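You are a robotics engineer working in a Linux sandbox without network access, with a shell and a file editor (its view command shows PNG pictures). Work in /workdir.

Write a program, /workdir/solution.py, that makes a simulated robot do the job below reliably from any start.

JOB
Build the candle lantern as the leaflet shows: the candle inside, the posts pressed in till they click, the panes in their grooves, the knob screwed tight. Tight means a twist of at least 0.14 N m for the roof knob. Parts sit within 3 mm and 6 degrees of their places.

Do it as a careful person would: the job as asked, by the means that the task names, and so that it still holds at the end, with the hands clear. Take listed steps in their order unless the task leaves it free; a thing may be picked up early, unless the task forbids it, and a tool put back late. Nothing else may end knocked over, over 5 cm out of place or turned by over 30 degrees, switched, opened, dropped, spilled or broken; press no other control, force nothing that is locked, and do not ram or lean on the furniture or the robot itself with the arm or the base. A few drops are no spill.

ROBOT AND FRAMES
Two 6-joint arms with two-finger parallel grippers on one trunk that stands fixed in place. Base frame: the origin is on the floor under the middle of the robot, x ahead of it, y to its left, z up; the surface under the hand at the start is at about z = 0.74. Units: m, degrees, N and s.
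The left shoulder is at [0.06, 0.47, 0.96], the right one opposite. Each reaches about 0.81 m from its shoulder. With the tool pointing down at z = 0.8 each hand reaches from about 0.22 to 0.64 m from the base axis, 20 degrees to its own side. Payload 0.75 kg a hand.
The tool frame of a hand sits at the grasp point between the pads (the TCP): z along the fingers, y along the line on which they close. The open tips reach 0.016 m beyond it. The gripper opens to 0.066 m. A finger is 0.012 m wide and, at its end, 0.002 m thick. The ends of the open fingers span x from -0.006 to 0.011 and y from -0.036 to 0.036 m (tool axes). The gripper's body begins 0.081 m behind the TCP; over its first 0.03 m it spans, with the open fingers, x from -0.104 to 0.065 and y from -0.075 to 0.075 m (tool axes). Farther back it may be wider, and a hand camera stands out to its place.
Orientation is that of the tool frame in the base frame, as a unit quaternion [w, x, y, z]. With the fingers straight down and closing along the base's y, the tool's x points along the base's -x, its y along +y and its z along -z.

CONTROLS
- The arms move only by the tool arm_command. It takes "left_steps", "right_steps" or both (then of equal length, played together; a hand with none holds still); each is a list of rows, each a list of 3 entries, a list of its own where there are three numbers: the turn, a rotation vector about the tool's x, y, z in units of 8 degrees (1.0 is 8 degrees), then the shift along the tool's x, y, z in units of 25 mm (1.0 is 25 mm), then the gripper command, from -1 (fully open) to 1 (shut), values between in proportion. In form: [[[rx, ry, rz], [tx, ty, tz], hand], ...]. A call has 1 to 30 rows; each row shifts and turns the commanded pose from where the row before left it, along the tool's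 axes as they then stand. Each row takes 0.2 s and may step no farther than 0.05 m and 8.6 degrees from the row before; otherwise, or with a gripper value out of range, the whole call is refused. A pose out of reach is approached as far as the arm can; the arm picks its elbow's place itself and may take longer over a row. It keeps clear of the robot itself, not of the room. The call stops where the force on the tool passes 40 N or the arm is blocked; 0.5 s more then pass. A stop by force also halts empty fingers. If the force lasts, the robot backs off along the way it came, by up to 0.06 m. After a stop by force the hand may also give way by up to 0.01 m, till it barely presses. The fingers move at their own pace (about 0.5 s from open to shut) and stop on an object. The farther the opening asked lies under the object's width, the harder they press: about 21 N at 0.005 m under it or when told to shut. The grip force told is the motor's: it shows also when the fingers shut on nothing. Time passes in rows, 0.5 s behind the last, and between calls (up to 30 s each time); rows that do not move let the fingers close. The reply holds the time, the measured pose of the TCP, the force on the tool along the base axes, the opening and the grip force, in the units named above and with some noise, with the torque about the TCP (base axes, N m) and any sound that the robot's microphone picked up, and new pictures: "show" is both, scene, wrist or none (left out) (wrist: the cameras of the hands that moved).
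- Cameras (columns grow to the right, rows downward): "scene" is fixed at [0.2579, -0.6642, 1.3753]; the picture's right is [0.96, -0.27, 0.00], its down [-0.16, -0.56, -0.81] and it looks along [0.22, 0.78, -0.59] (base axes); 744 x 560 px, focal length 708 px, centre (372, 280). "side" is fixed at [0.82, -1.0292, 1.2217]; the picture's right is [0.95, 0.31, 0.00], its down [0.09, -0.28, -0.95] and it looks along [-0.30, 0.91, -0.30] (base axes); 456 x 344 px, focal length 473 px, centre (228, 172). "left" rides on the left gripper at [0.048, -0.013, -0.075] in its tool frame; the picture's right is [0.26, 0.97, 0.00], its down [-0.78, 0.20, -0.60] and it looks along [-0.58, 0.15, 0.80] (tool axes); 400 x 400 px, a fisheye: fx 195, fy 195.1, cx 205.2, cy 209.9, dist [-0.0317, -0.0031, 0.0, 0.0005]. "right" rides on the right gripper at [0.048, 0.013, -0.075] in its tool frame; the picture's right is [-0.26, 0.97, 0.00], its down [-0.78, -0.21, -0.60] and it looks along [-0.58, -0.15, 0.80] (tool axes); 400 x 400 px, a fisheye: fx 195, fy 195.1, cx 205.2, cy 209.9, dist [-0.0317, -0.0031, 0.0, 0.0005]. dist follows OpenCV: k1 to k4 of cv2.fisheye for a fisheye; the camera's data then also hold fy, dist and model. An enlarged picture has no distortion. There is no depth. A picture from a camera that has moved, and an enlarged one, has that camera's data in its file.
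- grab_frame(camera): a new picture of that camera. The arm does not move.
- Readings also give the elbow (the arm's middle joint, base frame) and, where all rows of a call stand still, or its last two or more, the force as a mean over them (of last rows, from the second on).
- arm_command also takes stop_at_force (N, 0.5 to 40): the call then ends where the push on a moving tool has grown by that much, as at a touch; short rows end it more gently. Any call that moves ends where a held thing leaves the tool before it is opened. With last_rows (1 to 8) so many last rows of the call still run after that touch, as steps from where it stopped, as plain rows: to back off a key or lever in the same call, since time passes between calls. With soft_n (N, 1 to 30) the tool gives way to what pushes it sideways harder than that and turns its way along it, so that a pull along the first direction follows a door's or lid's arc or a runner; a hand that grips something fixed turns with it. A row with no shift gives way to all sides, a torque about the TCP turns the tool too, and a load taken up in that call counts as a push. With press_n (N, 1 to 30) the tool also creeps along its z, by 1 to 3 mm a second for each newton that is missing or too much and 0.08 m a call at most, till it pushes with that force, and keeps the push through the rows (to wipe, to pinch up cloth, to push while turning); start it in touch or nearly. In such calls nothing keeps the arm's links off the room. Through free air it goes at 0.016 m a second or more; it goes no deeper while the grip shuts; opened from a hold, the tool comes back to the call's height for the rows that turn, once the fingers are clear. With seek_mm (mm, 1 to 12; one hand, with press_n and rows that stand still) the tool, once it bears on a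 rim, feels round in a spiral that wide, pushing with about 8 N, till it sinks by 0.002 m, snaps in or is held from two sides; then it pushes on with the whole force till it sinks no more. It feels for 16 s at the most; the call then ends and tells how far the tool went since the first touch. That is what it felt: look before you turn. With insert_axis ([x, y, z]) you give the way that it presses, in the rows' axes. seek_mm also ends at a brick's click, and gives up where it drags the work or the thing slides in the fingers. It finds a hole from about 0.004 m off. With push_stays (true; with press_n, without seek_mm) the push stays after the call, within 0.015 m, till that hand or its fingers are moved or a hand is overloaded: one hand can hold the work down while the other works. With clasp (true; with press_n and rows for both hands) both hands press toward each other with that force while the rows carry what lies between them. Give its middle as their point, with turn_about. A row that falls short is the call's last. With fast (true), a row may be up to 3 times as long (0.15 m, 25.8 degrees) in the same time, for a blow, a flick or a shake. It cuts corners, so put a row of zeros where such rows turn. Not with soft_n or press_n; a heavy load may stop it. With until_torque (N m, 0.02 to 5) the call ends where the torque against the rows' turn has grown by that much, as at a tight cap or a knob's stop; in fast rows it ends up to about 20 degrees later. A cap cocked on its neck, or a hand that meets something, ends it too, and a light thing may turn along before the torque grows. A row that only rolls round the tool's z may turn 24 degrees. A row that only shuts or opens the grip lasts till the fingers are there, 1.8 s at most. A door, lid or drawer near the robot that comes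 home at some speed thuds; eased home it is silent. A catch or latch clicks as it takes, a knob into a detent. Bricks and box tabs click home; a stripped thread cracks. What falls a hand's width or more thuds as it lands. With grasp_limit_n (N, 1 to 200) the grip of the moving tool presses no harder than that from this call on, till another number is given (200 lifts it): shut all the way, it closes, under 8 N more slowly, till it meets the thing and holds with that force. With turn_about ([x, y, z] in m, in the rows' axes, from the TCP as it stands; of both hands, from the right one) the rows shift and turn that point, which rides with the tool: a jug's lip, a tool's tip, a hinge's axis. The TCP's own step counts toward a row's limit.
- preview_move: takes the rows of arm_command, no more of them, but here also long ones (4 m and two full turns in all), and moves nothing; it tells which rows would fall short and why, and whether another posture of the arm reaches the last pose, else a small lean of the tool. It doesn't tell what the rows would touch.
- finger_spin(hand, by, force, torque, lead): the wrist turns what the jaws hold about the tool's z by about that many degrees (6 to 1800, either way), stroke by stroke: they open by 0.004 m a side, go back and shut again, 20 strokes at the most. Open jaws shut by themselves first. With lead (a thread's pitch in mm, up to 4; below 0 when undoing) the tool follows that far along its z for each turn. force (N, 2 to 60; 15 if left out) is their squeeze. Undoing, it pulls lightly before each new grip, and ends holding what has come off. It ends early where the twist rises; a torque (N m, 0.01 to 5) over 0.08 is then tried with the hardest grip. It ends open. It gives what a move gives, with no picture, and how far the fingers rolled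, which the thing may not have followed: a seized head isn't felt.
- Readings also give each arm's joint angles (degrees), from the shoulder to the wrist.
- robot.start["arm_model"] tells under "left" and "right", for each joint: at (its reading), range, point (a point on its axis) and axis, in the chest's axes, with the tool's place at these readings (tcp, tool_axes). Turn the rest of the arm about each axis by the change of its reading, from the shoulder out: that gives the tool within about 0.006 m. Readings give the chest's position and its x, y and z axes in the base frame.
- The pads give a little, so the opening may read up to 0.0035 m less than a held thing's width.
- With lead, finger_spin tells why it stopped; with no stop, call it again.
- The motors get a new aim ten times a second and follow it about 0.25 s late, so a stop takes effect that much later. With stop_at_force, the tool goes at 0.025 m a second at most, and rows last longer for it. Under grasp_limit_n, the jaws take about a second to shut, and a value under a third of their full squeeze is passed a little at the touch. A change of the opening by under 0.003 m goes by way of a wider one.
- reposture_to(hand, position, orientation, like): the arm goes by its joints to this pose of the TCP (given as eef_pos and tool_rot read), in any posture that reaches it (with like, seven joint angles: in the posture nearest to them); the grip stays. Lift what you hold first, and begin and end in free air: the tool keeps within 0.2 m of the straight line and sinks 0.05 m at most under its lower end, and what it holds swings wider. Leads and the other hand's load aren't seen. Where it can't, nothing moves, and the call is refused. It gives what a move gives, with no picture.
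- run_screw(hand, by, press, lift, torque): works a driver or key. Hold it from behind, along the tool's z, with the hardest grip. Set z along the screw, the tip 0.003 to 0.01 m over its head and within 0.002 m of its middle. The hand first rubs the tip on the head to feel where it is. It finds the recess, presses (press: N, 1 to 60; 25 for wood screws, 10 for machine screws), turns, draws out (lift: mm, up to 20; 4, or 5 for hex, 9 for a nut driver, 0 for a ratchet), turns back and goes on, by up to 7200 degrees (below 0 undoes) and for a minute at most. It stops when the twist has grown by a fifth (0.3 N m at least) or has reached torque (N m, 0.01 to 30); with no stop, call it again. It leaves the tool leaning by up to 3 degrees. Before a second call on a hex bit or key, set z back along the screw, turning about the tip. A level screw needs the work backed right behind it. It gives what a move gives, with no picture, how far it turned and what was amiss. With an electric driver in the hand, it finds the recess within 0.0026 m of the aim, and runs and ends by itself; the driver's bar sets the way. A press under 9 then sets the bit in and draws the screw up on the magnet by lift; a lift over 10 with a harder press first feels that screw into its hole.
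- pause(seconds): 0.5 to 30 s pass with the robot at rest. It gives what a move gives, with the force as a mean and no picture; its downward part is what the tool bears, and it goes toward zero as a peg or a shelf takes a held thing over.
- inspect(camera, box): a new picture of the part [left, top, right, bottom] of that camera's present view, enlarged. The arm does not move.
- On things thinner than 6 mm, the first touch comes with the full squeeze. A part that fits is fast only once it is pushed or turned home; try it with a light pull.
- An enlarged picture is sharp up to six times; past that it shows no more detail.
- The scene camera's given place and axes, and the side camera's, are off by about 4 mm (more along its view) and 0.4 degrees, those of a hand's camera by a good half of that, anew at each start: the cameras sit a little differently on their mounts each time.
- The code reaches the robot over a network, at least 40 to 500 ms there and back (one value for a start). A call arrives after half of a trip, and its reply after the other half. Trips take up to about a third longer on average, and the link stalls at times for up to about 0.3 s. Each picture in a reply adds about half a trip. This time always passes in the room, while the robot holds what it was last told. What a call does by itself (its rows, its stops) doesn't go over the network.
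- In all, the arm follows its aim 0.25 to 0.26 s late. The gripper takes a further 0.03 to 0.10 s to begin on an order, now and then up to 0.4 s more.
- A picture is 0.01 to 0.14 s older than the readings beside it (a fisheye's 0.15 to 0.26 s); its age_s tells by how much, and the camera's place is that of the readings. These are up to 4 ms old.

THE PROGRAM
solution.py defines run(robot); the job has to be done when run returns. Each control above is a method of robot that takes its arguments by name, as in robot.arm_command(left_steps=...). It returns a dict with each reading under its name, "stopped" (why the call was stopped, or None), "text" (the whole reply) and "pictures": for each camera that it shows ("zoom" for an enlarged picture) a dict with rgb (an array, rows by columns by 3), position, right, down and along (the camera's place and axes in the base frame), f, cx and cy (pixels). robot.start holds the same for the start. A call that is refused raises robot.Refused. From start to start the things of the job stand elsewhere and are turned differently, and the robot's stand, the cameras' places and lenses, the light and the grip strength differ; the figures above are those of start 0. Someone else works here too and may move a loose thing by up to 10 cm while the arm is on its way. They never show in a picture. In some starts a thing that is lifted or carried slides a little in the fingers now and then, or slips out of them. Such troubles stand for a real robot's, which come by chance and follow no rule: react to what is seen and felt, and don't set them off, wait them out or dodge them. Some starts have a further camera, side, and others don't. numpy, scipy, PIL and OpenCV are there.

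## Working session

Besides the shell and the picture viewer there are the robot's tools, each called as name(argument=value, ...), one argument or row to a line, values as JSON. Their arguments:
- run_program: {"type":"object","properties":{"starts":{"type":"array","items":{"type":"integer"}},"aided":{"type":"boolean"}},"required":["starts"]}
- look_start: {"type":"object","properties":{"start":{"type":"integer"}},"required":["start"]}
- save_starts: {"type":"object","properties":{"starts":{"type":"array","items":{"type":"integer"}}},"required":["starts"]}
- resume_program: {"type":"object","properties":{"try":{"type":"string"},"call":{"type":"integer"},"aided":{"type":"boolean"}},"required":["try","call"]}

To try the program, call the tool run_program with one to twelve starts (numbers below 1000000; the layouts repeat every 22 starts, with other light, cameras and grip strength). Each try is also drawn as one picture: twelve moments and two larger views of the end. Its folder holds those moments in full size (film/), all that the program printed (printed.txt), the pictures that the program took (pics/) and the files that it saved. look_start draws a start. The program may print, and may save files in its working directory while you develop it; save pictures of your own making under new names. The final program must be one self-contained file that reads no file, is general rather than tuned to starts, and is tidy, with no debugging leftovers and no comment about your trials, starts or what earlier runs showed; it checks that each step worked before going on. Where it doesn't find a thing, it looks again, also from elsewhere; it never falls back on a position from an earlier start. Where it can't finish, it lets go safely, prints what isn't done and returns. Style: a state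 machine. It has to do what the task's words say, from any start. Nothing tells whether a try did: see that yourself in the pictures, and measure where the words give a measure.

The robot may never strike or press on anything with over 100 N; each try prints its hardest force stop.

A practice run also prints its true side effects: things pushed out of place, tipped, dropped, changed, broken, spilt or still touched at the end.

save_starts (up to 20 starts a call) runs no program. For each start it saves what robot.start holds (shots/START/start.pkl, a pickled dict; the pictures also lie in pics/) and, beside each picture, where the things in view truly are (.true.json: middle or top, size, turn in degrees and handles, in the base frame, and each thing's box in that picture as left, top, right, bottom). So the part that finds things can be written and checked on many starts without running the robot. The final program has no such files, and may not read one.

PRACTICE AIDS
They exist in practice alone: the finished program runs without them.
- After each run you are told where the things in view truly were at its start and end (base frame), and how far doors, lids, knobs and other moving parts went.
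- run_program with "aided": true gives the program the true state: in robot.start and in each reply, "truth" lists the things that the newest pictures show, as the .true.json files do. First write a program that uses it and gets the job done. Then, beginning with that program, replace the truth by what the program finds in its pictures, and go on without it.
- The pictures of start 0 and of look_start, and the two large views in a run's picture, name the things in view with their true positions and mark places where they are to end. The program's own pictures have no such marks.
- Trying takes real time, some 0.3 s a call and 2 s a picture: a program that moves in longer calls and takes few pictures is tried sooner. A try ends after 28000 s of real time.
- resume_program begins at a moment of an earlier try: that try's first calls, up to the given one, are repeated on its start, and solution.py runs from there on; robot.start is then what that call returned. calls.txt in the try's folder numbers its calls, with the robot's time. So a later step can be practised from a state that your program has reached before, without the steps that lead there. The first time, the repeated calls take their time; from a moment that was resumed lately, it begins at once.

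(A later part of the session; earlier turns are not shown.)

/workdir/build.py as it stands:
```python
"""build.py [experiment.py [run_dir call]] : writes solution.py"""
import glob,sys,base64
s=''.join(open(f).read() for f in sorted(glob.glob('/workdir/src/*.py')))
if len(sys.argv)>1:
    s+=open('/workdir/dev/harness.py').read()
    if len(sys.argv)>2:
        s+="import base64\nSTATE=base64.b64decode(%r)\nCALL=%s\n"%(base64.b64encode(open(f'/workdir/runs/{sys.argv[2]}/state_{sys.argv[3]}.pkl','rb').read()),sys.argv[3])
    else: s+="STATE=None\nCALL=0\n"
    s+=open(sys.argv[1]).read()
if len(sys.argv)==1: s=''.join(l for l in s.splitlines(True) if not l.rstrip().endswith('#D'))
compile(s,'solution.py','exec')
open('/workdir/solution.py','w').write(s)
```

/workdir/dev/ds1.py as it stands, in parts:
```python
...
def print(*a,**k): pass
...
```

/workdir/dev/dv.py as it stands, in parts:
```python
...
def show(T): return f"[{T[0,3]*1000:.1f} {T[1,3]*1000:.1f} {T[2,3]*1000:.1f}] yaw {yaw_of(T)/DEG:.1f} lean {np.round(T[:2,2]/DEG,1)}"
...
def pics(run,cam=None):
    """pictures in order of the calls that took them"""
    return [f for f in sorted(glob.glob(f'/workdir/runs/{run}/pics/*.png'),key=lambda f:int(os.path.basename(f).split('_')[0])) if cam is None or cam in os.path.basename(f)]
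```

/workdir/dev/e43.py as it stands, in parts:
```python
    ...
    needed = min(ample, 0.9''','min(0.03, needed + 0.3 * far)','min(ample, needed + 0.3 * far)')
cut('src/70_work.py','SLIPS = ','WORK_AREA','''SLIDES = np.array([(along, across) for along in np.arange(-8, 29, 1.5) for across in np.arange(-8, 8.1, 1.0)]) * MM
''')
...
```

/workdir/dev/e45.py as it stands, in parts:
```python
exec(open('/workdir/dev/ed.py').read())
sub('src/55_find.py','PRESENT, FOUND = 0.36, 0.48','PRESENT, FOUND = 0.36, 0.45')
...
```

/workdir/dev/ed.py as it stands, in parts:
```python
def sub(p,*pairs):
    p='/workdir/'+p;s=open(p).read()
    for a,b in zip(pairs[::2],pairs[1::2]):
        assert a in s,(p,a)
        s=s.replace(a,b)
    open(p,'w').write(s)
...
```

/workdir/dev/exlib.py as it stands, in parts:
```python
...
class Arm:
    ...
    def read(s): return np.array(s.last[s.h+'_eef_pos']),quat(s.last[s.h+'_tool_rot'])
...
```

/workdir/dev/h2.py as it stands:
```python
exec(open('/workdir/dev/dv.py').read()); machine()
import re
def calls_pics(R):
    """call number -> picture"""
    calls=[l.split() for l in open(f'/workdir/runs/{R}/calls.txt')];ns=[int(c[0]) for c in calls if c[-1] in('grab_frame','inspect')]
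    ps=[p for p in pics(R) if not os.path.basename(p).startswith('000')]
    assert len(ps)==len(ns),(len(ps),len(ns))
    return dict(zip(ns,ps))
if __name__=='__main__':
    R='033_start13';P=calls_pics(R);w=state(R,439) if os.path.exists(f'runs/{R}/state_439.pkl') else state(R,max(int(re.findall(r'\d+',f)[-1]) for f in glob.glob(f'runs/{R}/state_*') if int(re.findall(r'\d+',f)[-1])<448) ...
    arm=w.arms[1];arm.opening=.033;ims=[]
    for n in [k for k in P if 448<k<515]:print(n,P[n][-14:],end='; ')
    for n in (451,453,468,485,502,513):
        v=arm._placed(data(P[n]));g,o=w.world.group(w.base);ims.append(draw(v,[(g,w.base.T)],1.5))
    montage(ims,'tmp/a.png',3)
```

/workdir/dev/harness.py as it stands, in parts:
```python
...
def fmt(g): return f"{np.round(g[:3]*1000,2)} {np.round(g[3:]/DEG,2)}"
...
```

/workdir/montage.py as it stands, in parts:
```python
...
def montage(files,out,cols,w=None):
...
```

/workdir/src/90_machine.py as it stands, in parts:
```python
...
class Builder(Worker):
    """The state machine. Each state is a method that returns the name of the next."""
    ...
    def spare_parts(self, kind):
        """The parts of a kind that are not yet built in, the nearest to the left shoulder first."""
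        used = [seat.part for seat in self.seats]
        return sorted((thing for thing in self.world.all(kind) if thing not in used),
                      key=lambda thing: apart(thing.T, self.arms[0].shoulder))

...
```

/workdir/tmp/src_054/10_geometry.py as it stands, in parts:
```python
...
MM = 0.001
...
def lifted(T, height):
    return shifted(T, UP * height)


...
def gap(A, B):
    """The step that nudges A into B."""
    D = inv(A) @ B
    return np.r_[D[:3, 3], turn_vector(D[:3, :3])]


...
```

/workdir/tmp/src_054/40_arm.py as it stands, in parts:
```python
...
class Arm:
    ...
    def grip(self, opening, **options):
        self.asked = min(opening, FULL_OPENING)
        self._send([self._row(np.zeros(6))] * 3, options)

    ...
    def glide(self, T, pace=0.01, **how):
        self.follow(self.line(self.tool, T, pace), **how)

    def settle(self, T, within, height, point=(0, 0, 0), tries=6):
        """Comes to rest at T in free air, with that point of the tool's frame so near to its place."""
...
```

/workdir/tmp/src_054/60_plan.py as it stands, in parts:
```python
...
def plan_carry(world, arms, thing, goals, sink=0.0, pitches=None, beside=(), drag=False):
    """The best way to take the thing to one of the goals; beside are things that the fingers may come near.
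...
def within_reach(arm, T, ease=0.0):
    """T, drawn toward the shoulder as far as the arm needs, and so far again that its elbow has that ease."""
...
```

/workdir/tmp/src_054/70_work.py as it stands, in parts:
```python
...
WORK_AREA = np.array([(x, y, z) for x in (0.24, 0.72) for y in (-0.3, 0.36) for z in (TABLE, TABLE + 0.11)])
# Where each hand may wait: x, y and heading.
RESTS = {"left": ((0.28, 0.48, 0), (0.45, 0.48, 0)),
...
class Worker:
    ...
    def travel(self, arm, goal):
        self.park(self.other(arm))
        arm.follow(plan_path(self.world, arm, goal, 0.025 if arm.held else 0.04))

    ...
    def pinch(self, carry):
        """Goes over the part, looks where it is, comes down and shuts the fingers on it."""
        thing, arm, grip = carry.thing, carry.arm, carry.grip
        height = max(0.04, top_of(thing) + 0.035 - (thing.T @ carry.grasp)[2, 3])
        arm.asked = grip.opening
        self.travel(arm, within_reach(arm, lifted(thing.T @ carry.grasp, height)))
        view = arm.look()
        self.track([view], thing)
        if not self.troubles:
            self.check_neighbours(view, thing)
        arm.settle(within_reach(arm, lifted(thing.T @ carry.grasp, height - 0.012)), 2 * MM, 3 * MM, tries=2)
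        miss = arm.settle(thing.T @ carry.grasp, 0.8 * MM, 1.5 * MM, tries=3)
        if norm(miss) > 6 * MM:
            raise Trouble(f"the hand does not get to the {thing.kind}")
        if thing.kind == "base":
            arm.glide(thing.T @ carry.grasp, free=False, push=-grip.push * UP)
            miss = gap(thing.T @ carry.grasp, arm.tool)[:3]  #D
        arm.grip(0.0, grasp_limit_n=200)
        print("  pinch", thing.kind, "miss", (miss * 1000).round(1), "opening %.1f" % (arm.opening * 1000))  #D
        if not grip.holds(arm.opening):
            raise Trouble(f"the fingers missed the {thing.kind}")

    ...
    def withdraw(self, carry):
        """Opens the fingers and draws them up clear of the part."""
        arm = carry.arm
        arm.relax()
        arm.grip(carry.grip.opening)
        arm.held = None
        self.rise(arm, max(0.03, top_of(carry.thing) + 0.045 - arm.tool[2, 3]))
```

```bash
cd /workdir; cat > tmp/e.py <<'EOF'
exec(open('/workdir/dev/ed.py').read())
sub('src/70_work.py',
'''        """Goes over the part, looks where it is, comes down and shuts the fingers on it."""
''','''        """Goes over the part, looks where it is, comes down and shuts the fingers on it.

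        A pane may lean in its slot, so the fingers stay wider until their tips are past its top edge.
        """
''',
'''        arm.asked = grip.opening
        self.travel(arm, within_reach(arm, lifted(thing.T @ carry.grasp, height)))
''','''        arm.asked = PANE_ENTRY if thing.kind == "pane" else grip.opening
        self.travel(arm, within_reach(arm, lifted(thing.T @ carry.grasp, height)))
''',
'''        miss = arm.settle(thing.T @ carry.grasp, 0.8 * MM''','''        if thing.kind == "pane":
            arm.glide(lifted(thing.T @ carry.grasp, height - 0.033), 0.008)
            print("  entry", fmt(gap(lifted(thing.T @ carry.grasp, height - 0.033), arm.tool)), round(arm.opening * 1000, 1), arm.force)  #D
            arm.grip(grip.opening)
        miss = arm.settle(thing.T @ carry.grasp, 0.8 * MM''',
'''# Where each hand may wait''','''PANE_ENTRY = 0.03
# Where each hand may wait''')
EOF
python3 tmp/e.py; cat > dev/z4.py <<'EOF'
def RESUME(w): return "decide"
def decide(self):
    for part in self.spare_parts("pane"):
        carry = plan_carry(self.world, self.arms, part, [part.T])
        if not carry: print("no carry"); continue
        print("  plan", round(carry.merit, 2), show(part.T @ carry.grasp))
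        self.pinch(carry); self.withdraw(carry)
    return None
Builder.decide = decide
EOF
python3 build.py dev/z4.py 053_start266 48
```

```text
(no output)
```

resume_program(
  try="053_start266",
  call=48,
)

```text
start 266: the program ran to its end; ended at 232 s after 47 calls; force stops 0; side effects: none; picture: runs/060_start266/film.png
truly, at the start (base frame, m): lantern base middle [0.442, 0.034, 0.752], turned 68.0 degrees; candle socket middle [0.299, -0.071, 0.748], turned 113.0 degrees; red pillar candle middle [0.295, -0.246, 0.771], turned -87.0 degrees; amber glass pane middle [0.532, 0.209, 0.796], turned -76.0 degrees; amber glass pane middle [0.574, 0.219, 0.796], turned -76.0 degrees; amber glass pane middle [0.613, 0.228, 0.796], turned -76.0 degrees; amber glass pane middle [0.649, 0.237, 0.796], turned -76.0 degrees; top frame middle [0.464, -0.138, 0.746], turned -1.0 degrees; lantern roof middle [0.615, -0.168, 0.772], turned -163.0 degrees; lantern post middle [0.3, 0.224, 0.809], turned -65.0 degrees; lantern post middle [0.325, 0.169, 0.809], turned -65.0 degrees; lantern post middle [0.355, 0.249, 0.809], turned -65.0 degrees; lantern post middle [0.38, 0.195, 0.809], turned -65.0 degrees; roof knob middle [0.645, 0.032, 0.751], turned -47.0 degrees; post rack middle [0.34, 0.209, 0.75], turned -65.0 degrees; pane rack middle [0.592, 0.223, 0.752], turned -76.0 degrees
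truly, at the end (base frame, m): lantern base middle [0.442, 0.034, 0.752], turned 68.0 degrees; candle socket middle [0.299, -0.071, 0.748], turned 113.0 degrees; red pillar candle middle [0.295, -0.246, 0.771], turned -87.0 degrees; amber glass pane middle [0.534, 0.209, 0.796], turned -77.0 degrees; amber glass pane middle [0.574, 0.219, 0.796], turned -77.0 degrees; amber glass pane middle [0.614, 0.229, 0.796], turned -77.0 degrees; amber glass pane middle [0.652, 0.236, 0.796], turned -76.0 degrees; top frame middle [0.464, -0.138, 0.746], turned -1.0 degrees; lantern roof middle [0.615, -0.168, 0.772], turned -163.0 degrees; lantern post middle [0.3, 0.224, 0.809], turned -65.0 degrees; lantern post middle [0.325, 0.169, 0.809], turned -65.0 degrees; lantern post middle [0.355, 0.249, 0.809], turned -65.0 degrees; lantern post middle [0.38, 0.195, 0.809], turned -65.0 degrees; roof knob middle [0.645, 0.032, 0.751], turned -47.0 degrees; pane rack middle [0.592, 0.223, 0.752], turned -77.0 degrees; leaflet middle [0.818, 0.07, 0.873], turned -88.0 degrees
END filled 0 calls 95 t 231.9 cpu 1
```

```bash
cd /workdir; python3 build.py; d=$(ls -td runs/* | head -1); echo $d; grep -v "other " $d/log.txt | cut -c1-170 | head -60; python3 dev/unused.py; awk 'length>120' solution.py | head; grep -c "#D\|dev_\|pickle" solution.py
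```

```text
runs/060_start266
== state 48 decide t=151.7 cpu=0
  plan 0.93 [533.8 208.4 820.0] yaw 0.0 lean [0. 0.]
  track pane rack 0.86 0.51 198 [1.09 0.97 0.31] [-0.02  0.    0.13]
  entry [ 0.31 -1.25  0.98] [ 0.07 -0.02  0.46] 29.9 [-4.2  2.4 -2.1]
    settle 2 [-0.   0.3  0.4] [-29. -33.  54.  -1.  67.  46.] [-0.12  1.29 -0.04  0.01  0.18  0.  ] [-2.3  1.  -2.3]
  pinch pane miss [-0.   0.3  0.4] opening 2.1
  plan 0.81 [571.4 218.7 820.0] yaw 0.0 lean [0. 0.]
  track pane rack 0.86 0.5 193 [0.87 1.31 0.21] [-0.    0.   -0.08]
  entry [-0.16 -0.23 -3.26] [ 0.05 -0.12  0.05] 30.1 [-10.8   5.1  -2.6]
  pinch pane miss [-0.3 -0.4  0.1] opening 2.0
  plan 0.54 [608.7 229.2 820.0] yaw -76.2 lean [ 2.4 -9.7]
  track pane rack 0.98 0.53 261 [-0.97 -1.3  -0.24] [-0.01 -0.   -0.12]
    settle 2 [-0.6  0.5  5.3] [-21. -23.  28.  -9.  79.  55.] [-0.08  2.06 -0.82  0.12  0.31 -0.12] [15.9 -5.9  0.1]
  entry [ 0.94 -1.34  3.18] [ 0.35  0.22 -0.1 ] 30.2 [16.6 -6.2 -0.6]
    settle 2 [ 0.7 -0.1 -0. ] [-21. -22.  33.  -9.  72.  56.] [-0.11  2.27 -0.56  0.08  0.41 -0.25] [15.5 -4.7 -2. ]
  pinch pane miss [ 0.7 -0.1 -0. ] opening 1.9
  plan 0.25 [648.9 238.6 819.7] yaw -76.3 lean [  6.8 -27.8]
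  track pane rack 0.94 0.54 190 [-0.37 -1.46 -0.07] [-0.03  0.   -0.37]
    settle 2 [ 0.3 -0.1  4.8] [-13. -22.  29. -29.  70.  69.] [-0.2   2.04 -0.7   0.31  0.48 -0.34] [15.6 -3.6  0. ]
  entry [0.73 1.15 0.11] [-0.12  0.15 -0.25] 29.9 [-8.2  1.7 -1.9]
    settle 2 [ 0.3  1.  -2.1] [-13. -19.  32. -30.  64.  72.] [-0.2   1.73 -0.73  0.3   0.65 -0.32] [ 0.6  0.4 -0.6]
    settle 3 [ 0.5 -0.7  4. ] [-13. -19.  32. -30.  64.  72.] [-0.2   1.88 -0.68  0.38  0.61 -0.39] [ 0.8 -0.4 -2. ]
  pinch pane miss [ 0.5 -0.7  4. ] opening 2.2
END filled 0 calls 95 t 231.9 cpu 1
def __len__
0
```

```bash
cd /workdir; python3 -c "import solution; print('ok')"; cp solution.py tmp/solution_061.py; diff tmp/solution_058.py solution.py
```

```text
ok
1715a1716
> PANE_ENTRY = 0.03
1915c1916,1919
<         """Goes over the part, looks where it is, comes down and shuts the fingers on it."""
---
>         """Goes over the part, looks where it is, comes down and shuts the fingers on it.
> 
>         A pane may lean in its slot, so the fingers stay wider until their tips are past its top edge.
>         """
1918c1922
<         arm.asked = grip.opening
---
>         arm.asked = PANE_ENTRY if thing.kind == "pane" else grip.opening
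1924a1929,1931
>         if thing.kind == "pane":
>             arm.glide(lifted(thing.T @ carry.grasp, height - 0.033), 0.008)
>             arm.grip(grip.opening)
```

run_program(
  starts=[301,302,303,304,305,306,307,308,309,310,311,312],
)

```text
start 301: the program ran to its end; ended at 1160 s after 614 calls; force stops 0; side effects: none; picture: runs/061_start301/film.png
truly, at the start (base frame, m): lantern base middle [0.487, 0.008, 0.752], turned -6.0 degrees; candle socket middle [0.359, -0.126, 0.748], turned 61.0 degrees; red pillar candle middle [0.353, 0.025, 0.771], turned -36.0 degrees; amber glass pane middle [0.545, 0.164, 0.796], turned -96.0 degrees; amber glass pane middle [0.587, 0.159, 0.796], turned -96.0 degrees; amber glass pane middle [0.627, 0.155, 0.796], turned -96.0 degrees; amber glass pane middle [0.664, 0.151, 0.796], turned -96.0 degrees; top frame middle [0.48, -0.166, 0.746], turned -81.0 degrees; lantern roof middle [0.657, -0.184, 0.772], turned -160.0 degrees; lantern post middle [0.412, 0.232, 0.809], turned -80.0 degrees; lantern post middle [0.423, 0.173, 0.809], turned -80.0 degrees; lantern post middle [0.471, 0.242, 0.809], turned -80.0 degrees; lantern post middle [0.482, 0.183, 0.809], turned -80.0 degrees; roof knob middle [0.342, 0.121, 0.751], turned 146.0 degrees; post rack middle [0.447, 0.208, 0.75], turned -80.0 degrees; pane rack middle [0.606, 0.157, 0.752], turned -96.0 degrees
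truly, at the end (base frame, m): lantern base middle [0.373, 0.061, 0.752], turned -7.0 degrees; candle socket middle [0.372, 0.061, 0.768], turned 127.0 degrees; red pillar candle middle [0.373, 0.06, 0.794], turned -29.0 degrees; amber glass pane middle [0.367, 0.016, 0.814], turned -7.0 degrees; amber glass pane middle [0.416, 0.056, 0.814], turned -97.0 degrees; amber glass pane middle [0.329, 0.065, 0.814], turned -97.0 degrees; amber glass pane middle [0.378, 0.104, 0.814], turned -7.0 degrees; top frame middle [0.372, 0.061, 0.872], turned -7.0 degrees; lantern roof middle [0.372, 0.062, 0.903], turned -97.0 degrees; lantern post middle [0.411, 0.012, 0.814], turned 174.0 degrees; lantern post middle [0.324, 0.022, 0.814], turned -97.0 degrees; lantern post middle [0.421, 0.099, 0.814], turned -96.0 degrees; lantern post middle [0.334, 0.11, 0.814], turned 173.0 degrees; roof knob middle [0.372, 0.062, 0.938], turned -172.0 degrees; post rack middle [0.413, 0.208, 0.75], turned -87.0 degrees; blue t-shirt middle [0.578, -0.8, 0.742], its own corners (two of the hem, then the upper outer ends) [[0.347, -0.967, 0.742], [0.347, -0.634, 0.742], [0.693, -0.548, 0.743], [0.693, -1.052, 0.743]], the middle of its top edge [0.781, -0.8, 0.742], 100% lying open
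The lantern is built.

start 302: the program ran to its end; ended at 1417 s after 711 calls; force stops 0; side effects: none; picture: runs/061_start302/film.png
truly, at the start (base frame, m): lantern base middle [0.559, 0.032, 0.752], turned -40.0 degrees; candle socket middle [0.355, -0.005, 0.748], turned -70.0 degrees; red pillar candle middle [0.335, -0.24, 0.771], turned -7.0 degrees; amber glass pane middle [0.47, 0.221, 0.796], turned -87.0 degrees; amber glass pane middle [0.512, 0.223, 0.796], turned -87.0 degrees; amber glass pane middle [0.552, 0.225, 0.796], turned -87.0 degrees; amber glass pane middle [0.59, 0.227, 0.796], turned -87.0 degrees; top frame middle [0.458, -0.154, 0.746], turned 103.0 degrees; lantern roof middle [0.597, -0.14, 0.772], turned -90.0 degrees; lantern post middle [0.343, 0.167, 0.809], turned -125.0 degrees; lantern post middle [0.308, 0.117, 0.809], turned -125.0 degrees; lantern post middle [0.392, 0.132, 0.809], turned -125.0 degrees; lantern post middle [0.357, 0.083, 0.809], turned -125.0 degrees; roof knob middle [0.68, 0.317, 0.751], turned 0.0 degrees; post rack middle [0.35, 0.125, 0.75], turned -125.0 degrees; pane rack middle [0.531, 0.224, 0.752], turned -87.0 degrees
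truly, at the end (base frame, m): lantern base middle [0.31, -0.013, 0.752], turned -83.0 degrees; candle socket middle [0.31, -0.013, 0.768], turned -75.0 degrees; red pillar candle middle [0.31, -0.014, 0.794], turned 24.0 degrees; amber glass pane middle [0.354, -0.007, 0.814], turned -83.0 degrees; amber glass pane middle [0.266, -0.017, 0.814], turned -83.0 degrees; amber glass pane middle [0.304, 0.03, 0.814], turned 7.0 degrees; amber glass pane middle [0.314, -0.057, 0.814], turned 7.0 degrees; top frame middle [0.309, -0.012, 0.872], turned -173.0 degrees; lantern roof middle [0.309, -0.012, 0.903], turned -84.0 degrees; lantern post middle [0.359, -0.051, 0.814], turned -173.0 degrees; lantern post middle [0.271, -0.062, 0.814], turned -173.0 degrees; lantern post middle [0.348, 0.036, 0.814], turned -173.0 degrees; roof knob middle [0.309, -0.012, 0.938], turned 150.0 degrees; blue t-shirt middle [0.528, -0.8, 0.742], its own corners (two of the hem, then the upper outer ends) [[0.297, -0.967, 0.742], [0.297, -0.634, 0.742], [0.643, -0.548, 0.743], [0.643, -1.052, 0.743]], the middle of its top edge [0.731, -0.8, 0.742], 100% lying open; post rack middle [0.352, 0.156, 0.75], turned -117.0 degrees; folded blue t-shirt middle [0.462, -0.395, 0.771], turned -89.0 degrees
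The lantern is built.

start 303: the program ran to its end; ended at 1137 s after 569 calls; force stops 0; side effects: none; picture: runs/061_start303/film.png
truly, at the start (base frame, m): lantern base middle [0.447, 0.016, 0.752], turned -98.0 degrees; candle socket middle [0.315, 0.025, 0.748], turned -34.0 degrees; red pillar candle middle [0.3, -0.053, 0.771], turned -44.0 degrees; amber glass pane middle [0.515, 0.21, 0.796], turned -65.0 degrees; amber glass pane middle [0.554, 0.228, 0.796], turned -65.0 degrees; amber glass pane middle [0.59, 0.245, 0.796], turned -65.0 degrees; amber glass pane middle [0.624, 0.261, 0.796], turned -65.0 degrees; top frame middle [0.35, -0.185, 0.746], turned 112.0 degrees; lantern roof middle [0.515, -0.178, 0.772], turned -100.0 degrees; lantern post middle [0.316, 0.253, 0.809], turned -84.0 degrees; lantern post middle [0.323, 0.193, 0.809], turned -84.0 degrees; lantern post middle [0.376, 0.259, 0.809], turned -84.0 degrees; lantern post middle [0.382, 0.2, 0.809], turned -84.0 degrees; roof knob middle [0.614, 0.108, 0.751], turned 46.0 degrees; post rack middle [0.349, 0.226, 0.75], turned -84.0 degrees; pane rack middle [0.571, 0.236, 0.752], turned -65.0 degrees
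truly, at the end (base frame, m): lantern base middle [0.41, 0.091, 0.752], turned -71.0 degrees; candle socket middle [0.411, 0.09, 0.768], turned -29.0 degrees; red pillar candle middle [0.411, 0.089, 0.794], turned -36.0 degrees; amber glass pane middle [0.424, 0.049, 0.814], turned 19.0 degrees; amber glass pane middle [0.453, 0.104, 0.814], turned -71.0 degrees; amber glass pane middle [0.369, 0.077, 0.814], turned -71.0 degrees; amber glass pane middle [0.397, 0.132, 0.814], turned 19.0 degrees; top frame middle [0.41, 0.091, 0.872], turned 109.0 degrees; lantern roof middle [0.409, 0.091, 0.903], turned 19.0 degrees; lantern post middle [0.466, 0.063, 0.814], turned -161.0 degrees; lantern post middle [0.438, 0.146, 0.814], turned -71.0 degrees; lantern post middle [0.383, 0.035, 0.814], turned -161.0 degrees; lantern post middle [0.355, 0.118, 0.814], turned -161.0 degrees; roof knob middle [0.409, 0.091, 0.938], turned -126.0 degrees; post rack middle [0.35, 0.225, 0.75], turned -83.0 degrees; blue t-shirt middle [0.529, -0.8, 0.742], its own corners (two of the hem, then the upper outer ends) [[0.297, -0.966, 0.742], [0.297, -0.633, 0.742], [0.643, -0.547, 0.743], [0.644, -1.052, 0.743]], the middle of its top edge [0.731, -0.8, 0.742], 100% lying open
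The lantern is built.

start 304: the program ran to its end; ended at 1332 s after 548 calls; force stops 0; side effects: none; picture: runs/061_start304/film.png
truly, at the start (base frame, m): lantern base middle [0.495, 0.024, 0.752], turned 111.0 degrees; candle socket middle [0.309, 0.053, 0.748], turned -160.0 degrees; red pillar candle middle [0.302, -0.157, 0.771], turned -30.0 degrees; amber glass pane middle [0.502, 0.271, 0.796], turned -119.0 degrees; amber glass pane middle [0.539, 0.25, 0.796], turned -119.0 degrees; amber glass pane middle [0.574, 0.231, 0.796], turned -119.0 degrees; amber glass pane middle [0.607, 0.213, 0.796], turned -119.0 degrees; top frame middle [0.425, -0.145, 0.746], turned -79.0 degrees; lantern roof middle [0.584, -0.148, 0.772], turned 92.0 degrees; lantern post middle [0.326, 0.272, 0.809], turned -91.0 degrees; lantern post middle [0.325, 0.212, 0.809], turned -91.0 degrees; lantern post middle [0.386, 0.27, 0.809], turned -91.0 degrees; lantern post middle [0.385, 0.21, 0.809], turned -91.0 degrees; roof knob middle [0.287, -0.014, 0.751], turned 74.0 degrees; post rack middle [0.355, 0.241, 0.75], turned -91.0 degrees; pane rack middle [0.555, 0.241, 0.752], turned -119.0 degrees
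truly, at the end (base frame, m): lantern base middle [0.416, 0.089, 0.752], turned 109.0 degrees; candle socket middle [0.417, 0.09, 0.768], turned -148.0 degrees; red pillar candle middle [0.416, 0.09, 0.794], turned -74.0 degrees; amber glass pane middle [0.43, 0.048, 0.814], turned -161.0 degrees; amber glass pane middle [0.457, 0.104, 0.814], turned 109.0 degrees; amber glass pane middle [0.375, 0.075, 0.814], turned 109.0 degrees; amber glass pane middle [0.403, 0.131, 0.814], turned -161.0 degrees; top frame middle [0.416, 0.09, 0.872], turned -162.0 degrees; lantern roof middle [0.416, 0.09, 0.903], turned 108.0 degrees; lantern post middle [0.472, 0.062, 0.814], turned -161.0 degrees; lantern post middle [0.389, 0.034, 0.814], turned -161.0 degrees; lantern post middle [0.361, 0.117, 0.814], turned -161.0 degrees; roof knob middle [0.416, 0.09, 0.938], turned -140.0 degrees; post rack middle [0.355, 0.242, 0.75], turned -91.0 degrees; blue t-shirt middle [0.529, -0.8, 0.742], its own corners (two of the hem, then the upper outer ends) [[0.297, -0.966, 0.742], [0.297, -0.633, 0.742], [0.643, -0.547, 0.743], [0.644, -1.052, 0.743]], the middle of its top edge [0.731, -0.8, 0.742], 100% lying open; pane rack middle [0.539, 0.253, 0.752], turned -129.0 degrees
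The lantern is built.

start 305: the program ran to its end; ended at 1139 s after 603 calls; force stops 0; side effects: none; picture: runs/061_start305/film.png
truly, at the start (base frame, m): lantern base middle [0.528, 0.041, 0.752], turned 94.0 degrees; candle socket middle [0.341, -0.195, 0.748], turned 142.0 degrees; red pillar candle middle [0.573, -0.237, 0.771], turned 85.0 degrees; amber glass pane middle [0.482, 0.213, 0.796], turned -66.0 degrees; amber glass pane middle [0.521, 0.23, 0.796], turned -66.0 degrees; amber glass pane middle [0.558, 0.246, 0.796], turned -66.0 degrees; amber glass pane middle [0.592, 0.261, 0.796], turned -66.0 degrees; top frame middle [0.452, -0.136, 0.746], turned -86.0 degrees; lantern roof middle [0.592, -0.133, 0.772], turned -86.0 degrees; lantern post middle [0.297, 0.141, 0.809], turned -72.0 degrees; lantern post middle [0.316, 0.084, 0.809], turned -72.0 degrees; lantern post middle [0.355, 0.159, 0.809], turned -72.0 degrees; lantern post middle [0.373, 0.102, 0.809], turned -72.0 degrees; roof knob middle [0.308, 0.004, 0.751], turned -161.0 degrees; post rack middle [0.335, 0.121, 0.75], turned -72.0 degrees; pane rack middle [0.538, 0.237, 0.752], turned -66.0 degrees
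truly, at the end (base frame, m): lantern base middle [0.334, 0.007, 0.752], turned 92.0 degrees; candle socket middle [0.334, 0.008, 0.768], turned 153.0 degrees; red pillar candle middle [0.335, 0.008, 0.794], turned 123.0 degrees; amber glass pane middle [0.335, -0.036, 0.814], turned 2.0 degrees; amber glass pane middle [0.378, 0.009, 0.814], turned -88.0 degrees; amber glass pane middle [0.29, 0.006, 0.814], turned -88.0 degrees; amber glass pane middle [0.332, 0.052, 0.814], turned 2.0 degrees; top frame middle [0.334, 0.007, 0.872], turned -88.0 degrees; lantern roof middle [0.334, 0.007, 0.903], turned -90.0 degrees; lantern post middle [0.379, -0.035, 0.814], turned -88.0 degrees; lantern post middle [0.376, 0.053, 0.814], turned -87.0 degrees; lantern post middle [0.292, -0.039, 0.814], turned -87.0 degrees; lantern post middle [0.288, 0.049, 0.814], turned -88.0 degrees; roof knob middle [0.334, 0.007, 0.938], turned 17.0 degrees; blue t-shirt middle [0.528, -0.8, 0.742], its own corners (two of the hem, then the upper outer ends) [[0.297, -0.967, 0.742], [0.297, -0.634, 0.742], [0.643, -0.548, 0.743], [0.643, -1.052, 0.743]], the middle of its top edge [0.731, -0.8, 0.742], 100% lying open; post rack middle [0.335, 0.156, 0.75], turned -78.0 degrees
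fetch: the hand does not get to the frame
The lantern is built.

start 306: the program ran to its end; ended at 1268 s after 649 calls; force stops 0; side effects: none; picture: runs/061_start306/film.png
truly, at the start (base frame, m): lantern base middle [0.497, 0.022, 0.752], turned 105.0 degrees; candle socket middle [0.346, -0.041, 0.748], turned 33.0 degrees; red pillar candle middle [0.356, 0.037, 0.771], turned 129.0 degrees; amber glass pane middle [0.488, 0.193, 0.796], turned -82.0 degrees; amber glass pane middle [0.531, 0.199, 0.796], turned -82.0 degrees; amber glass pane middle [0.57, 0.205, 0.796], turned -82.0 degrees; amber glass pane middle [0.607, 0.21, 0.796], turned -82.0 degrees; top frame middle [0.409, -0.184, 0.746], turned 35.0 degrees; lantern roof middle [0.587, -0.158, 0.772], turned -48.0 degrees; lantern post middle [0.323, 0.203, 0.809], turned -93.0 degrees; lantern post middle [0.32, 0.143, 0.809], turned -93.0 degrees; lantern post middle [0.383, 0.201, 0.809], turned -93.0 degrees; lantern post middle [0.38, 0.141, 0.809], turned -93.0 degrees; roof knob middle [0.614, 0.0, 0.751], turned 70.0 degrees; post rack middle [0.352, 0.172, 0.75], turned -93.0 degrees; pane rack middle [0.549, 0.201, 0.752], turned -82.0 degrees
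truly, at the end (base frame, m): lantern base middle [0.34, 0.015, 0.752], turned 85.0 degrees; candle socket middle [0.34, 0.015, 0.768], turned -23.0 degrees; red pillar candle middle [0.34, 0.015, 0.794], turned 38.0 degrees; amber glass pane middle [0.336, -0.028, 0.814], turned -5.0 degrees; amber glass pane middle [0.384, 0.012, 0.814], turned -95.0 degrees; amber glass pane middle [0.297, 0.018, 0.814], turned -95.0 degrees; amber glass pane middle [0.344, 0.058, 0.814], turned -5.0 degrees; top frame middle [0.339, 0.016, 0.872], turned 85.0 degrees; lantern roof middle [0.339, 0.016, 0.903], turned -5.0 degrees; lantern post middle [0.38, -0.032, 0.814], turned 175.0 degrees; lantern post middle [0.293, -0.025, 0.814], turned -95.0 degrees; lantern post middle [0.387, 0.055, 0.814], turned -95.0 degrees; lantern post middle [0.3, 0.063, 0.814], turned 176.0 degrees; roof knob middle [0.339, 0.016, 0.938], turned 162.0 degrees; blue t-shirt middle [0.528, -0.8, 0.742], its own corners (two of the hem, then the upper outer ends) [[0.297, -0.967, 0.742], [0.297, -0.634, 0.742], [0.643, -0.548, 0.743], [0.643, -1.052, 0.743]], the middle of its top edge [0.731, -0.8, 0.742], 100% lying open; post rack middle [0.35, 0.173, 0.75], turned -93.0 degrees
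drag: the base did not follow
The lantern is built.

start 307: the program ran to its end; ended at 1567 s after 681 calls; force stops 0; side effects: none; picture: runs/061_start307/film.png
truly, at the start (base frame, m): lantern base middle [0.633, -0.086, 0.752], turned 166.0 degrees; candle socket middle [0.424, 0.13, 0.748], turned 162.0 degrees; red pillar candle middle [0.332, 0.039, 0.771], turned 107.0 degrees; amber glass pane middle [0.529, 0.279, 0.796], turned -98.0 degrees; amber glass pane middle [0.571, 0.273, 0.796], turned -98.0 degrees; amber glass pane middle [0.611, 0.268, 0.796], turned -98.0 degrees; amber glass pane middle [0.647, 0.262, 0.796], turned -98.0 degrees; top frame middle [0.455, -0.114, 0.746], turned -9.0 degrees; lantern roof middle [0.58, 0.095, 0.772], turned -111.0 degrees; lantern post middle [0.402, 0.312, 0.809], turned -116.0 degrees; lantern post middle [0.375, 0.258, 0.809], turned -116.0 degrees; lantern post middle [0.456, 0.285, 0.809], turned -116.0 degrees; lantern post middle [0.429, 0.231, 0.809], turned -116.0 degrees; roof knob middle [0.704, 0.235, 0.751], turned -3.0 degrees; post rack middle [0.416, 0.271, 0.75], turned -116.0 degrees; pane rack middle [0.589, 0.271, 0.752], turned -98.0 degrees
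truly, at the end (base frame, m): lantern base middle [0.388, 0.055, 0.752], turned 164.0 degrees; candle socket middle [0.388, 0.054, 0.768], turned -134.0 degrees; red pillar candle middle [0.388, 0.053, 0.794], turned 124.0 degrees; amber glass pane middle [0.43, 0.042, 0.814], turned -106.0 degrees; amber glass pane middle [0.376, 0.012, 0.814], turned -16.0 degrees; amber glass pane middle [0.4, 0.096, 0.814], turned -16.0 degrees; amber glass pane middle [0.345, 0.066, 0.814], turned -106.0 degrees; top frame middle [0.387, 0.055, 0.872], turned -106.0 degrees; lantern roof middle [0.386, 0.056, 0.903], turned -106.0 degrees; lantern post middle [0.418, 0.0, 0.814], turned -106.0 degrees; lantern post middle [0.442, 0.085, 0.814], turned -106.0 degrees; lantern post middle [0.333, 0.024, 0.814], turned -106.0 degrees; lantern post middle [0.357, 0.109, 0.814], turned -106.0 degrees; roof knob middle [0.386, 0.056, 0.938], turned 67.0 degrees; post rack middle [0.414, 0.272, 0.75], turned -115.0 degrees; blue t-shirt middle [0.579, -0.75, 0.742], its own corners (two of the hem, then the upper outer ends) [[0.347, -0.916, 0.742], [0.347, -0.583, 0.742], [0.693, -0.497, 0.743], [0.693, -1.002, 0.743]], the middle of its top edge [0.781, -0.75, 0.742], 100% lying open
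The lantern is built.

start 308: the program ran to its end; ended at 1181 s after 566 calls; force stops 0; side effects: none; picture: runs/061_start308/film.png
truly, at the start (base frame, m): lantern base middle [0.436, 0.013, 0.752], turned -84.0 degrees; candle socket middle [0.302, -0.066, 0.748], turned 42.0 degrees; red pillar candle middle [0.311, 0.079, 0.771], turned 78.0 degrees; amber glass pane middle [0.499, 0.182, 0.796], turned -95.0 degrees; amber glass pane middle [0.542, 0.178, 0.796], turned -95.0 degrees; amber glass pane middle [0.582, 0.175, 0.796], turned -95.0 degrees; amber glass pane middle [0.619, 0.171, 0.796], turned -95.0 degrees; top frame middle [0.432, -0.177, 0.746], turned 41.0 degrees; lantern roof middle [0.618, -0.125, 0.772], turned -75.0 degrees; lantern post middle [0.307, 0.251, 0.809], turned -101.0 degrees; lantern post middle [0.296, 0.192, 0.809], turned -101.0 degrees; lantern post middle [0.366, 0.24, 0.809], turned -101.0 degrees; lantern post middle [0.355, 0.181, 0.809], turned -101.0 degrees; roof knob middle [0.561, 0.072, 0.751], turned -149.0 degrees; post rack middle [0.331, 0.216, 0.75], turned -101.0 degrees; pane rack middle [0.56, 0.177, 0.752], turned -95.0 degrees
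truly, at the end (base frame, m): lantern base middle [0.373, 0.053, 0.752], turned -98.0 degrees; candle socket middle [0.373, 0.053, 0.768], turned 114.0 degrees; red pillar candle middle [0.373, 0.053, 0.794], turned 98.0 degrees; amber glass pane middle [0.366, 0.01, 0.814], turned -8.0 degrees; amber glass pane middle [0.416, 0.048, 0.814], turned -98.0 degrees; amber glass pane middle [0.329, 0.06, 0.814], turned -98.0 degrees; amber glass pane middle [0.379, 0.097, 0.814], turned -8.0 degrees; top frame middle [0.372, 0.053, 0.872], turned -8.0 degrees; lantern roof middle [0.371, 0.053, 0.903], turned -8.0 degrees; lantern post middle [0.41, 0.004, 0.814], turned -8.0 degrees; lantern post middle [0.323, 0.015, 0.814], turned 172.0 degrees; lantern post middle [0.422, 0.091, 0.814], turned -97.0 degrees; lantern post middle [0.335, 0.103, 0.814], turned -98.0 degrees; roof knob middle [0.371, 0.053, 0.938], turned 14.0 degrees; post rack middle [0.329, 0.217, 0.75], turned -101.0 degrees; blue t-shirt middle [0.529, -0.8, 0.742], its own corners (two of the hem, then the upper outer ends) [[0.297, -0.966, 0.742], [0.297, -0.633, 0.742], [0.643, -0.547, 0.743], [0.644, -1.052, 0.743]], the middle of its top edge [0.731, -0.8, 0.742], 100% lying open
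The lantern is built.

start 309: the program ran to its end; ended at 1421 s after 630 calls; force stops 0; side effects: none; picture: runs/061_start309/film.png
truly, at the start (base frame, m): lantern base middle [0.493, 0.012, 0.752], turned -91.0 degrees; candle socket middle [0.364, -0.02, 0.748], turned -167.0 degrees; red pillar candle middle [0.356, -0.191, 0.771], turned 20.0 degrees; amber glass pane middle [0.48, 0.235, 0.796], turned -71.0 degrees; amber glass pane middle [0.521, 0.249, 0.796], turned -71.0 degrees; amber glass pane middle [0.559, 0.262, 0.796], turned -71.0 degrees; amber glass pane middle [0.594, 0.274, 0.796], turned -71.0 degrees; top frame middle [0.461, -0.156, 0.746], turned 84.0 degrees; lantern roof middle [0.597, -0.14, 0.772], turned -90.0 degrees; lantern post middle [0.308, 0.21, 0.809], turned -81.0 degrees; lantern post middle [0.318, 0.151, 0.809], turned -81.0 degrees; lantern post middle [0.368, 0.219, 0.809], turned -81.0 degrees; lantern post middle [0.377, 0.16, 0.809], turned -81.0 degrees; roof knob middle [0.65, -0.037, 0.751], turned -57.0 degrees; pane rack middle [0.538, 0.255, 0.752], turned -71.0 degrees; post rack middle [0.343, 0.185, 0.75], turned -81.0 degrees
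truly, at the end (base frame, m): lantern base middle [0.335, 0.032, 0.752], turned -91.0 degrees; candle socket middle [0.336, 0.032, 0.768], turned 169.0 degrees; red pillar candle middle [0.336, 0.033, 0.794], turned 83.0 degrees; amber glass pane middle [0.335, -0.012, 0.814], turned -1.0 degrees; amber glass pane middle [0.38, 0.032, 0.814], turned -91.0 degrees; amber glass pane middle [0.292, 0.033, 0.814], turned -91.0 degrees; amber glass pane middle [0.337, 0.076, 0.814], turned -1.0 degrees; top frame middle [0.336, 0.031, 0.872], turned 89.0 degrees; lantern roof middle [0.337, 0.031, 0.903], turned -91.0 degrees; lantern post middle [0.379, -0.013, 0.814], turned -91.0 degrees; lantern post middle [0.38, 0.075, 0.814], turned -91.0 degrees; lantern post middle [0.291, -0.011, 0.814], turned -91.0 degrees; lantern post middle [0.292, 0.077, 0.814], turned -91.0 degrees; roof knob middle [0.337, 0.031, 0.938], turned 45.0 degrees; blue t-shirt middle [0.528, -0.8, 0.742], its own corners (two of the hem, then the upper outer ends) [[0.297, -0.967, 0.742], [0.297, -0.634, 0.742], [0.643, -0.548, 0.743], [0.643, -1.052, 0.743]], the middle of its top edge [0.731, -0.8, 0.742], 100% lying open; post rack middle [0.339, 0.19, 0.75], turned -82.0 degrees
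fetch: the right arm stopped in row 9 (right hand): the held thing left the tool; the commanded pose is now the measured one
The lantern is built.

start 310: the program ran to its end; ended at 1104 s after 564 calls; force stops 0; side effects: none; picture: runs/061_start310/film.png
truly, at the start (base frame, m): lantern base middle [0.442, 0.034, 0.752], turned 68.0 degrees; candle socket middle [0.299, -0.071, 0.748], turned 113.0 degrees; red pillar candle middle [0.295, -0.246, 0.771], turned -87.0 degrees; amber glass pane middle [0.532, 0.209, 0.796], turned -76.0 degrees; amber glass pane middle [0.574, 0.219, 0.796], turned -76.0 degrees; amber glass pane middle [0.613, 0.228, 0.796], turned -76.0 degrees; amber glass pane middle [0.649, 0.237, 0.796], turned -76.0 degrees; top frame middle [0.464, -0.138, 0.746], turned -1.0 degrees; lantern roof middle [0.615, -0.168, 0.772], turned -163.0 degrees; lantern post middle [0.3, 0.224, 0.809], turned -65.0 degrees; lantern post middle [0.325, 0.169, 0.809], turned -65.0 degrees; lantern post middle [0.355, 0.249, 0.809], turned -65.0 degrees; lantern post middle [0.38, 0.195, 0.809], turned -65.0 degrees; roof knob middle [0.645, 0.032, 0.751], turned -47.0 degrees; post rack middle [0.34, 0.209, 0.75], turned -65.0 degrees; pane rack middle [0.592, 0.223, 0.752], turned -76.0 degrees
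truly, at the end (base frame, m): lantern base middle [0.379, 0.064, 0.752], turned 97.0 degrees; candle socket middle [0.38, 0.065, 0.768], turned -153.0 degrees; red pillar candle middle [0.379, 0.064, 0.794], turned -149.0 degrees; amber glass pane middle [0.385, 0.02, 0.814], turned 7.0 degrees; amber glass pane middle [0.423, 0.07, 0.814], turned -83.0 degrees; amber glass pane middle [0.336, 0.059, 0.814], turned -83.0 degrees; amber glass pane middle [0.374, 0.108, 0.814], turned 6.0 degrees; top frame middle [0.38, 0.063, 0.872], turned 97.0 degrees; lantern roof middle [0.379, 0.063, 0.903], turned -84.0 degrees; lantern post middle [0.428, 0.025, 0.814], turned -83.0 degrees; lantern post middle [0.418, 0.113, 0.814], turned -83.0 degrees; lantern post middle [0.341, 0.015, 0.814], turned -83.0 degrees; lantern post middle [0.331, 0.102, 0.814], turned -83.0 degrees; roof knob middle [0.379, 0.063, 0.938], turned 30.0 degrees; post rack middle [0.338, 0.212, 0.75], turned -66.0 degrees; blue t-shirt middle [0.528, -0.8, 0.742], its own corners (two of the hem, then the upper outer ends) [[0.297, -0.967, 0.742], [0.297, -0.634, 0.742], [0.643, -0.548, 0.743], [0.643, -1.052, 0.743]], the middle of its top edge [0.731, -0.8, 0.742], 100% lying open
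The lantern is built.

start 311: the program ran to its end; ended at 1142 s after 575 calls; force stops 0; side effects: none; picture: runs/061_start311/film.png
truly, at the start (base frame, m): lantern base middle [0.49, 0.087, 0.752], turned -96.0 degrees; candle socket middle [0.306, 0.026, 0.748], turned -148.0 degrees; red pillar candle middle [0.324, -0.076, 0.771], turned 53.0 degrees; amber glass pane middle [0.48, 0.233, 0.796], turned -82.0 degrees; amber glass pane middle [0.522, 0.238, 0.796], turned -82.0 degrees; amber glass pane middle [0.562, 0.243, 0.796], turned -82.0 degrees; amber glass pane middle [0.599, 0.248, 0.796], turned -82.0 degrees; top frame middle [0.445, -0.108, 0.746], turned -105.0 degrees; lantern roof middle [0.593, -0.096, 0.772], turned -86.0 degrees; lantern post middle [0.31, 0.228, 0.809], turned -99.0 degrees; lantern post middle [0.301, 0.169, 0.809], turned -99.0 degrees; lantern post middle [0.37, 0.219, 0.809], turned -99.0 degrees; lantern post middle [0.36, 0.16, 0.809], turned -99.0 degrees; roof knob middle [0.598, 0.023, 0.751], turned -2.0 degrees; post rack middle [0.335, 0.194, 0.75], turned -99.0 degrees; pane rack middle [0.541, 0.241, 0.752], turned -82.0 degrees
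truly, at the end (base frame, m): lantern base middle [0.353, 0.049, 0.752], turned -99.0 degrees; candle socket middle [0.352, 0.048, 0.768], turned -144.0 degrees; red pillar candle middle [0.352, 0.047, 0.794], turned 68.0 degrees; amber glass pane middle [0.347, 0.005, 0.814], turned -9.0 degrees; amber glass pane middle [0.397, 0.042, 0.814], turned -99.0 degrees; amber glass pane middle [0.309, 0.056, 0.814], turned -99.0 degrees; amber glass pane middle [0.359, 0.092, 0.814], turned -9.0 degrees; top frame middle [0.353, 0.049, 0.872], turned -99.0 degrees; lantern roof middle [0.352, 0.048, 0.903], turned -100.0 degrees; lantern post middle [0.39, -0.001, 0.814], turned 171.0 degrees; lantern post middle [0.303, 0.012, 0.814], turned 171.0 degrees; lantern post middle [0.403, 0.086, 0.814], turned -99.0 degrees; lantern post middle [0.316, 0.099, 0.814], turned 171.0 degrees; roof knob middle [0.352, 0.048, 0.938], turned 90.0 degrees; blue t-shirt middle [0.528, -0.75, 0.742], its own corners (two of the hem, then the upper outer ends) [[0.297, -0.917, 0.742], [0.297, -0.584, 0.742], [0.643, -0.498, 0.743], [0.643, -1.002, 0.743]], the middle of its top edge [0.731, -0.75, 0.742], 100% lying open; post rack middle [0.334, 0.196, 0.75], turned -99.0 degrees
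The lantern is built.

start 312: the program ran to its end; ended at 1211 s after 577 calls; force stops 0; side effects: none; picture: runs/061_start312/film.png
truly, at the start (base frame, m): lantern base middle [0.364, 0.06, 0.752], turned -180.0 degrees; candle socket middle [0.506, -0.01, 0.748], turned -16.0 degrees; red pillar candle middle [0.335, -0.086, 0.771], turned 21.0 degrees; amber glass pane middle [0.477, 0.213, 0.796], turned -94.0 degrees; amber glass pane middle [0.52, 0.21, 0.796], turned -94.0 degrees; amber glass pane middle [0.559, 0.207, 0.796], turned -94.0 degrees; amber glass pane middle [0.596, 0.205, 0.796], turned -94.0 degrees; top frame middle [0.443, -0.13, 0.746], turned 4.0 degrees; lantern roof middle [0.591, -0.169, 0.772], turned -87.0 degrees; lantern post middle [0.345, 0.225, 0.809], turned -90.0 degrees; lantern post middle [0.345, 0.165, 0.809], turned -90.0 degrees; lantern post middle [0.405, 0.225, 0.809], turned -90.0 degrees; lantern post middle [0.405, 0.165, 0.809], turned -90.0 degrees; roof knob middle [0.619, 0.105, 0.751], turned -24.0 degrees; post rack middle [0.375, 0.195, 0.75], turned -90.0 degrees; pane rack middle [0.538, 0.209, 0.752], turned -94.0 degrees
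truly, at the end (base frame, m): lantern base middle [0.364, 0.061, 0.752], turned 180.0 degrees; candle socket middle [0.364, 0.061, 0.768], turned -30.0 degrees; red pillar candle middle [0.364, 0.062, 0.794], turned -19.0 degrees; amber glass pane middle [0.363, 0.017, 0.814], turned 0.0 degrees; amber glass pane middle [0.407, 0.06, 0.814], turned -90.0 degrees; amber glass pane middle [0.319, 0.061, 0.814], turned -90.0 degrees; amber glass pane middle [0.363, 0.104, 0.814], turned 0.0 degrees; top frame middle [0.364, 0.06, 0.872], turned 89.0 degrees; lantern roof middle [0.364, 0.06, 0.903], turned -91.0 degrees; lantern post middle [0.407, 0.016, 0.814], turned 180.0 degrees; lantern post middle [0.32, 0.017, 0.814], turned -90.0 degrees; lantern post middle [0.408, 0.104, 0.814], turned 180.0 degrees; lantern post middle [0.32, 0.105, 0.814], turned 180.0 degrees; roof knob middle [0.364, 0.06, 0.938], turned 92.0 degrees; blue t-shirt middle [0.528, -0.8, 0.742], its own corners (two of the hem, then the upper outer ends) [[0.297, -0.967, 0.742], [0.297, -0.634, 0.742], [0.643, -0.548, 0.743], [0.643, -1.052, 0.743]], the middle of its top edge [0.731, -0.8, 0.742], 100% lying open; post rack middle [0.373, 0.197, 0.75], turned -90.0 degrees
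The lantern is built.
```

```bash
cd /workdir; cmp solution.py tmp/solution_061.py && cmp solution.py runs/061_start312/solution.py && echo same; cat > tmp/m.py <<'EOF'
exec(open('/workdir/dev/h2.py').read().split("if __name__")[0])
ims=[]
for R in ('061_start302','061_start304'):
    P=pics(R); z=[p for p in P if 'zoom' in p][-1]; L=[p for p in P if 'left' in p][-3:]
    ims+=[cv2.resize(cv2.imread(z),(600,450))]+[cv2.resize(cv2.imread(p),(450,450)) for p in L]
montage(ims,'tmp/a.png',4)
ims=[]
for R in ('061_start305','061_start306','061_start309'):
    P=calls_pics(R);sc=[n for n,p in P.items() if 'scene' in p];print(R,sc)
    n=sc[2];before=[k for k in P if k<n][-2:];print([(k,os.path.basename(P[k])) for k in before])
    ims+=[cv2.resize(cv2.imread(P[k]),(450,450)) for k in before]+[cv2.resize(cv2.imread(P[n+1]),(600,450))]
montage(ims,'tmp/b.png',3)
EOF
python3 tmp/m.py
```

```text
same
061_start305 [1, 6, 419, 582]
[(405, '445_left.png'), (409, '449_right.png')]
061_start306 [1, 6, 126, 629]
[(88, '109_right.png'), (120, '144_right.png')]
061_start309 [1, 6, 453, 610]
[(439, '484_right.png'), (441, '486_right.png')]
```

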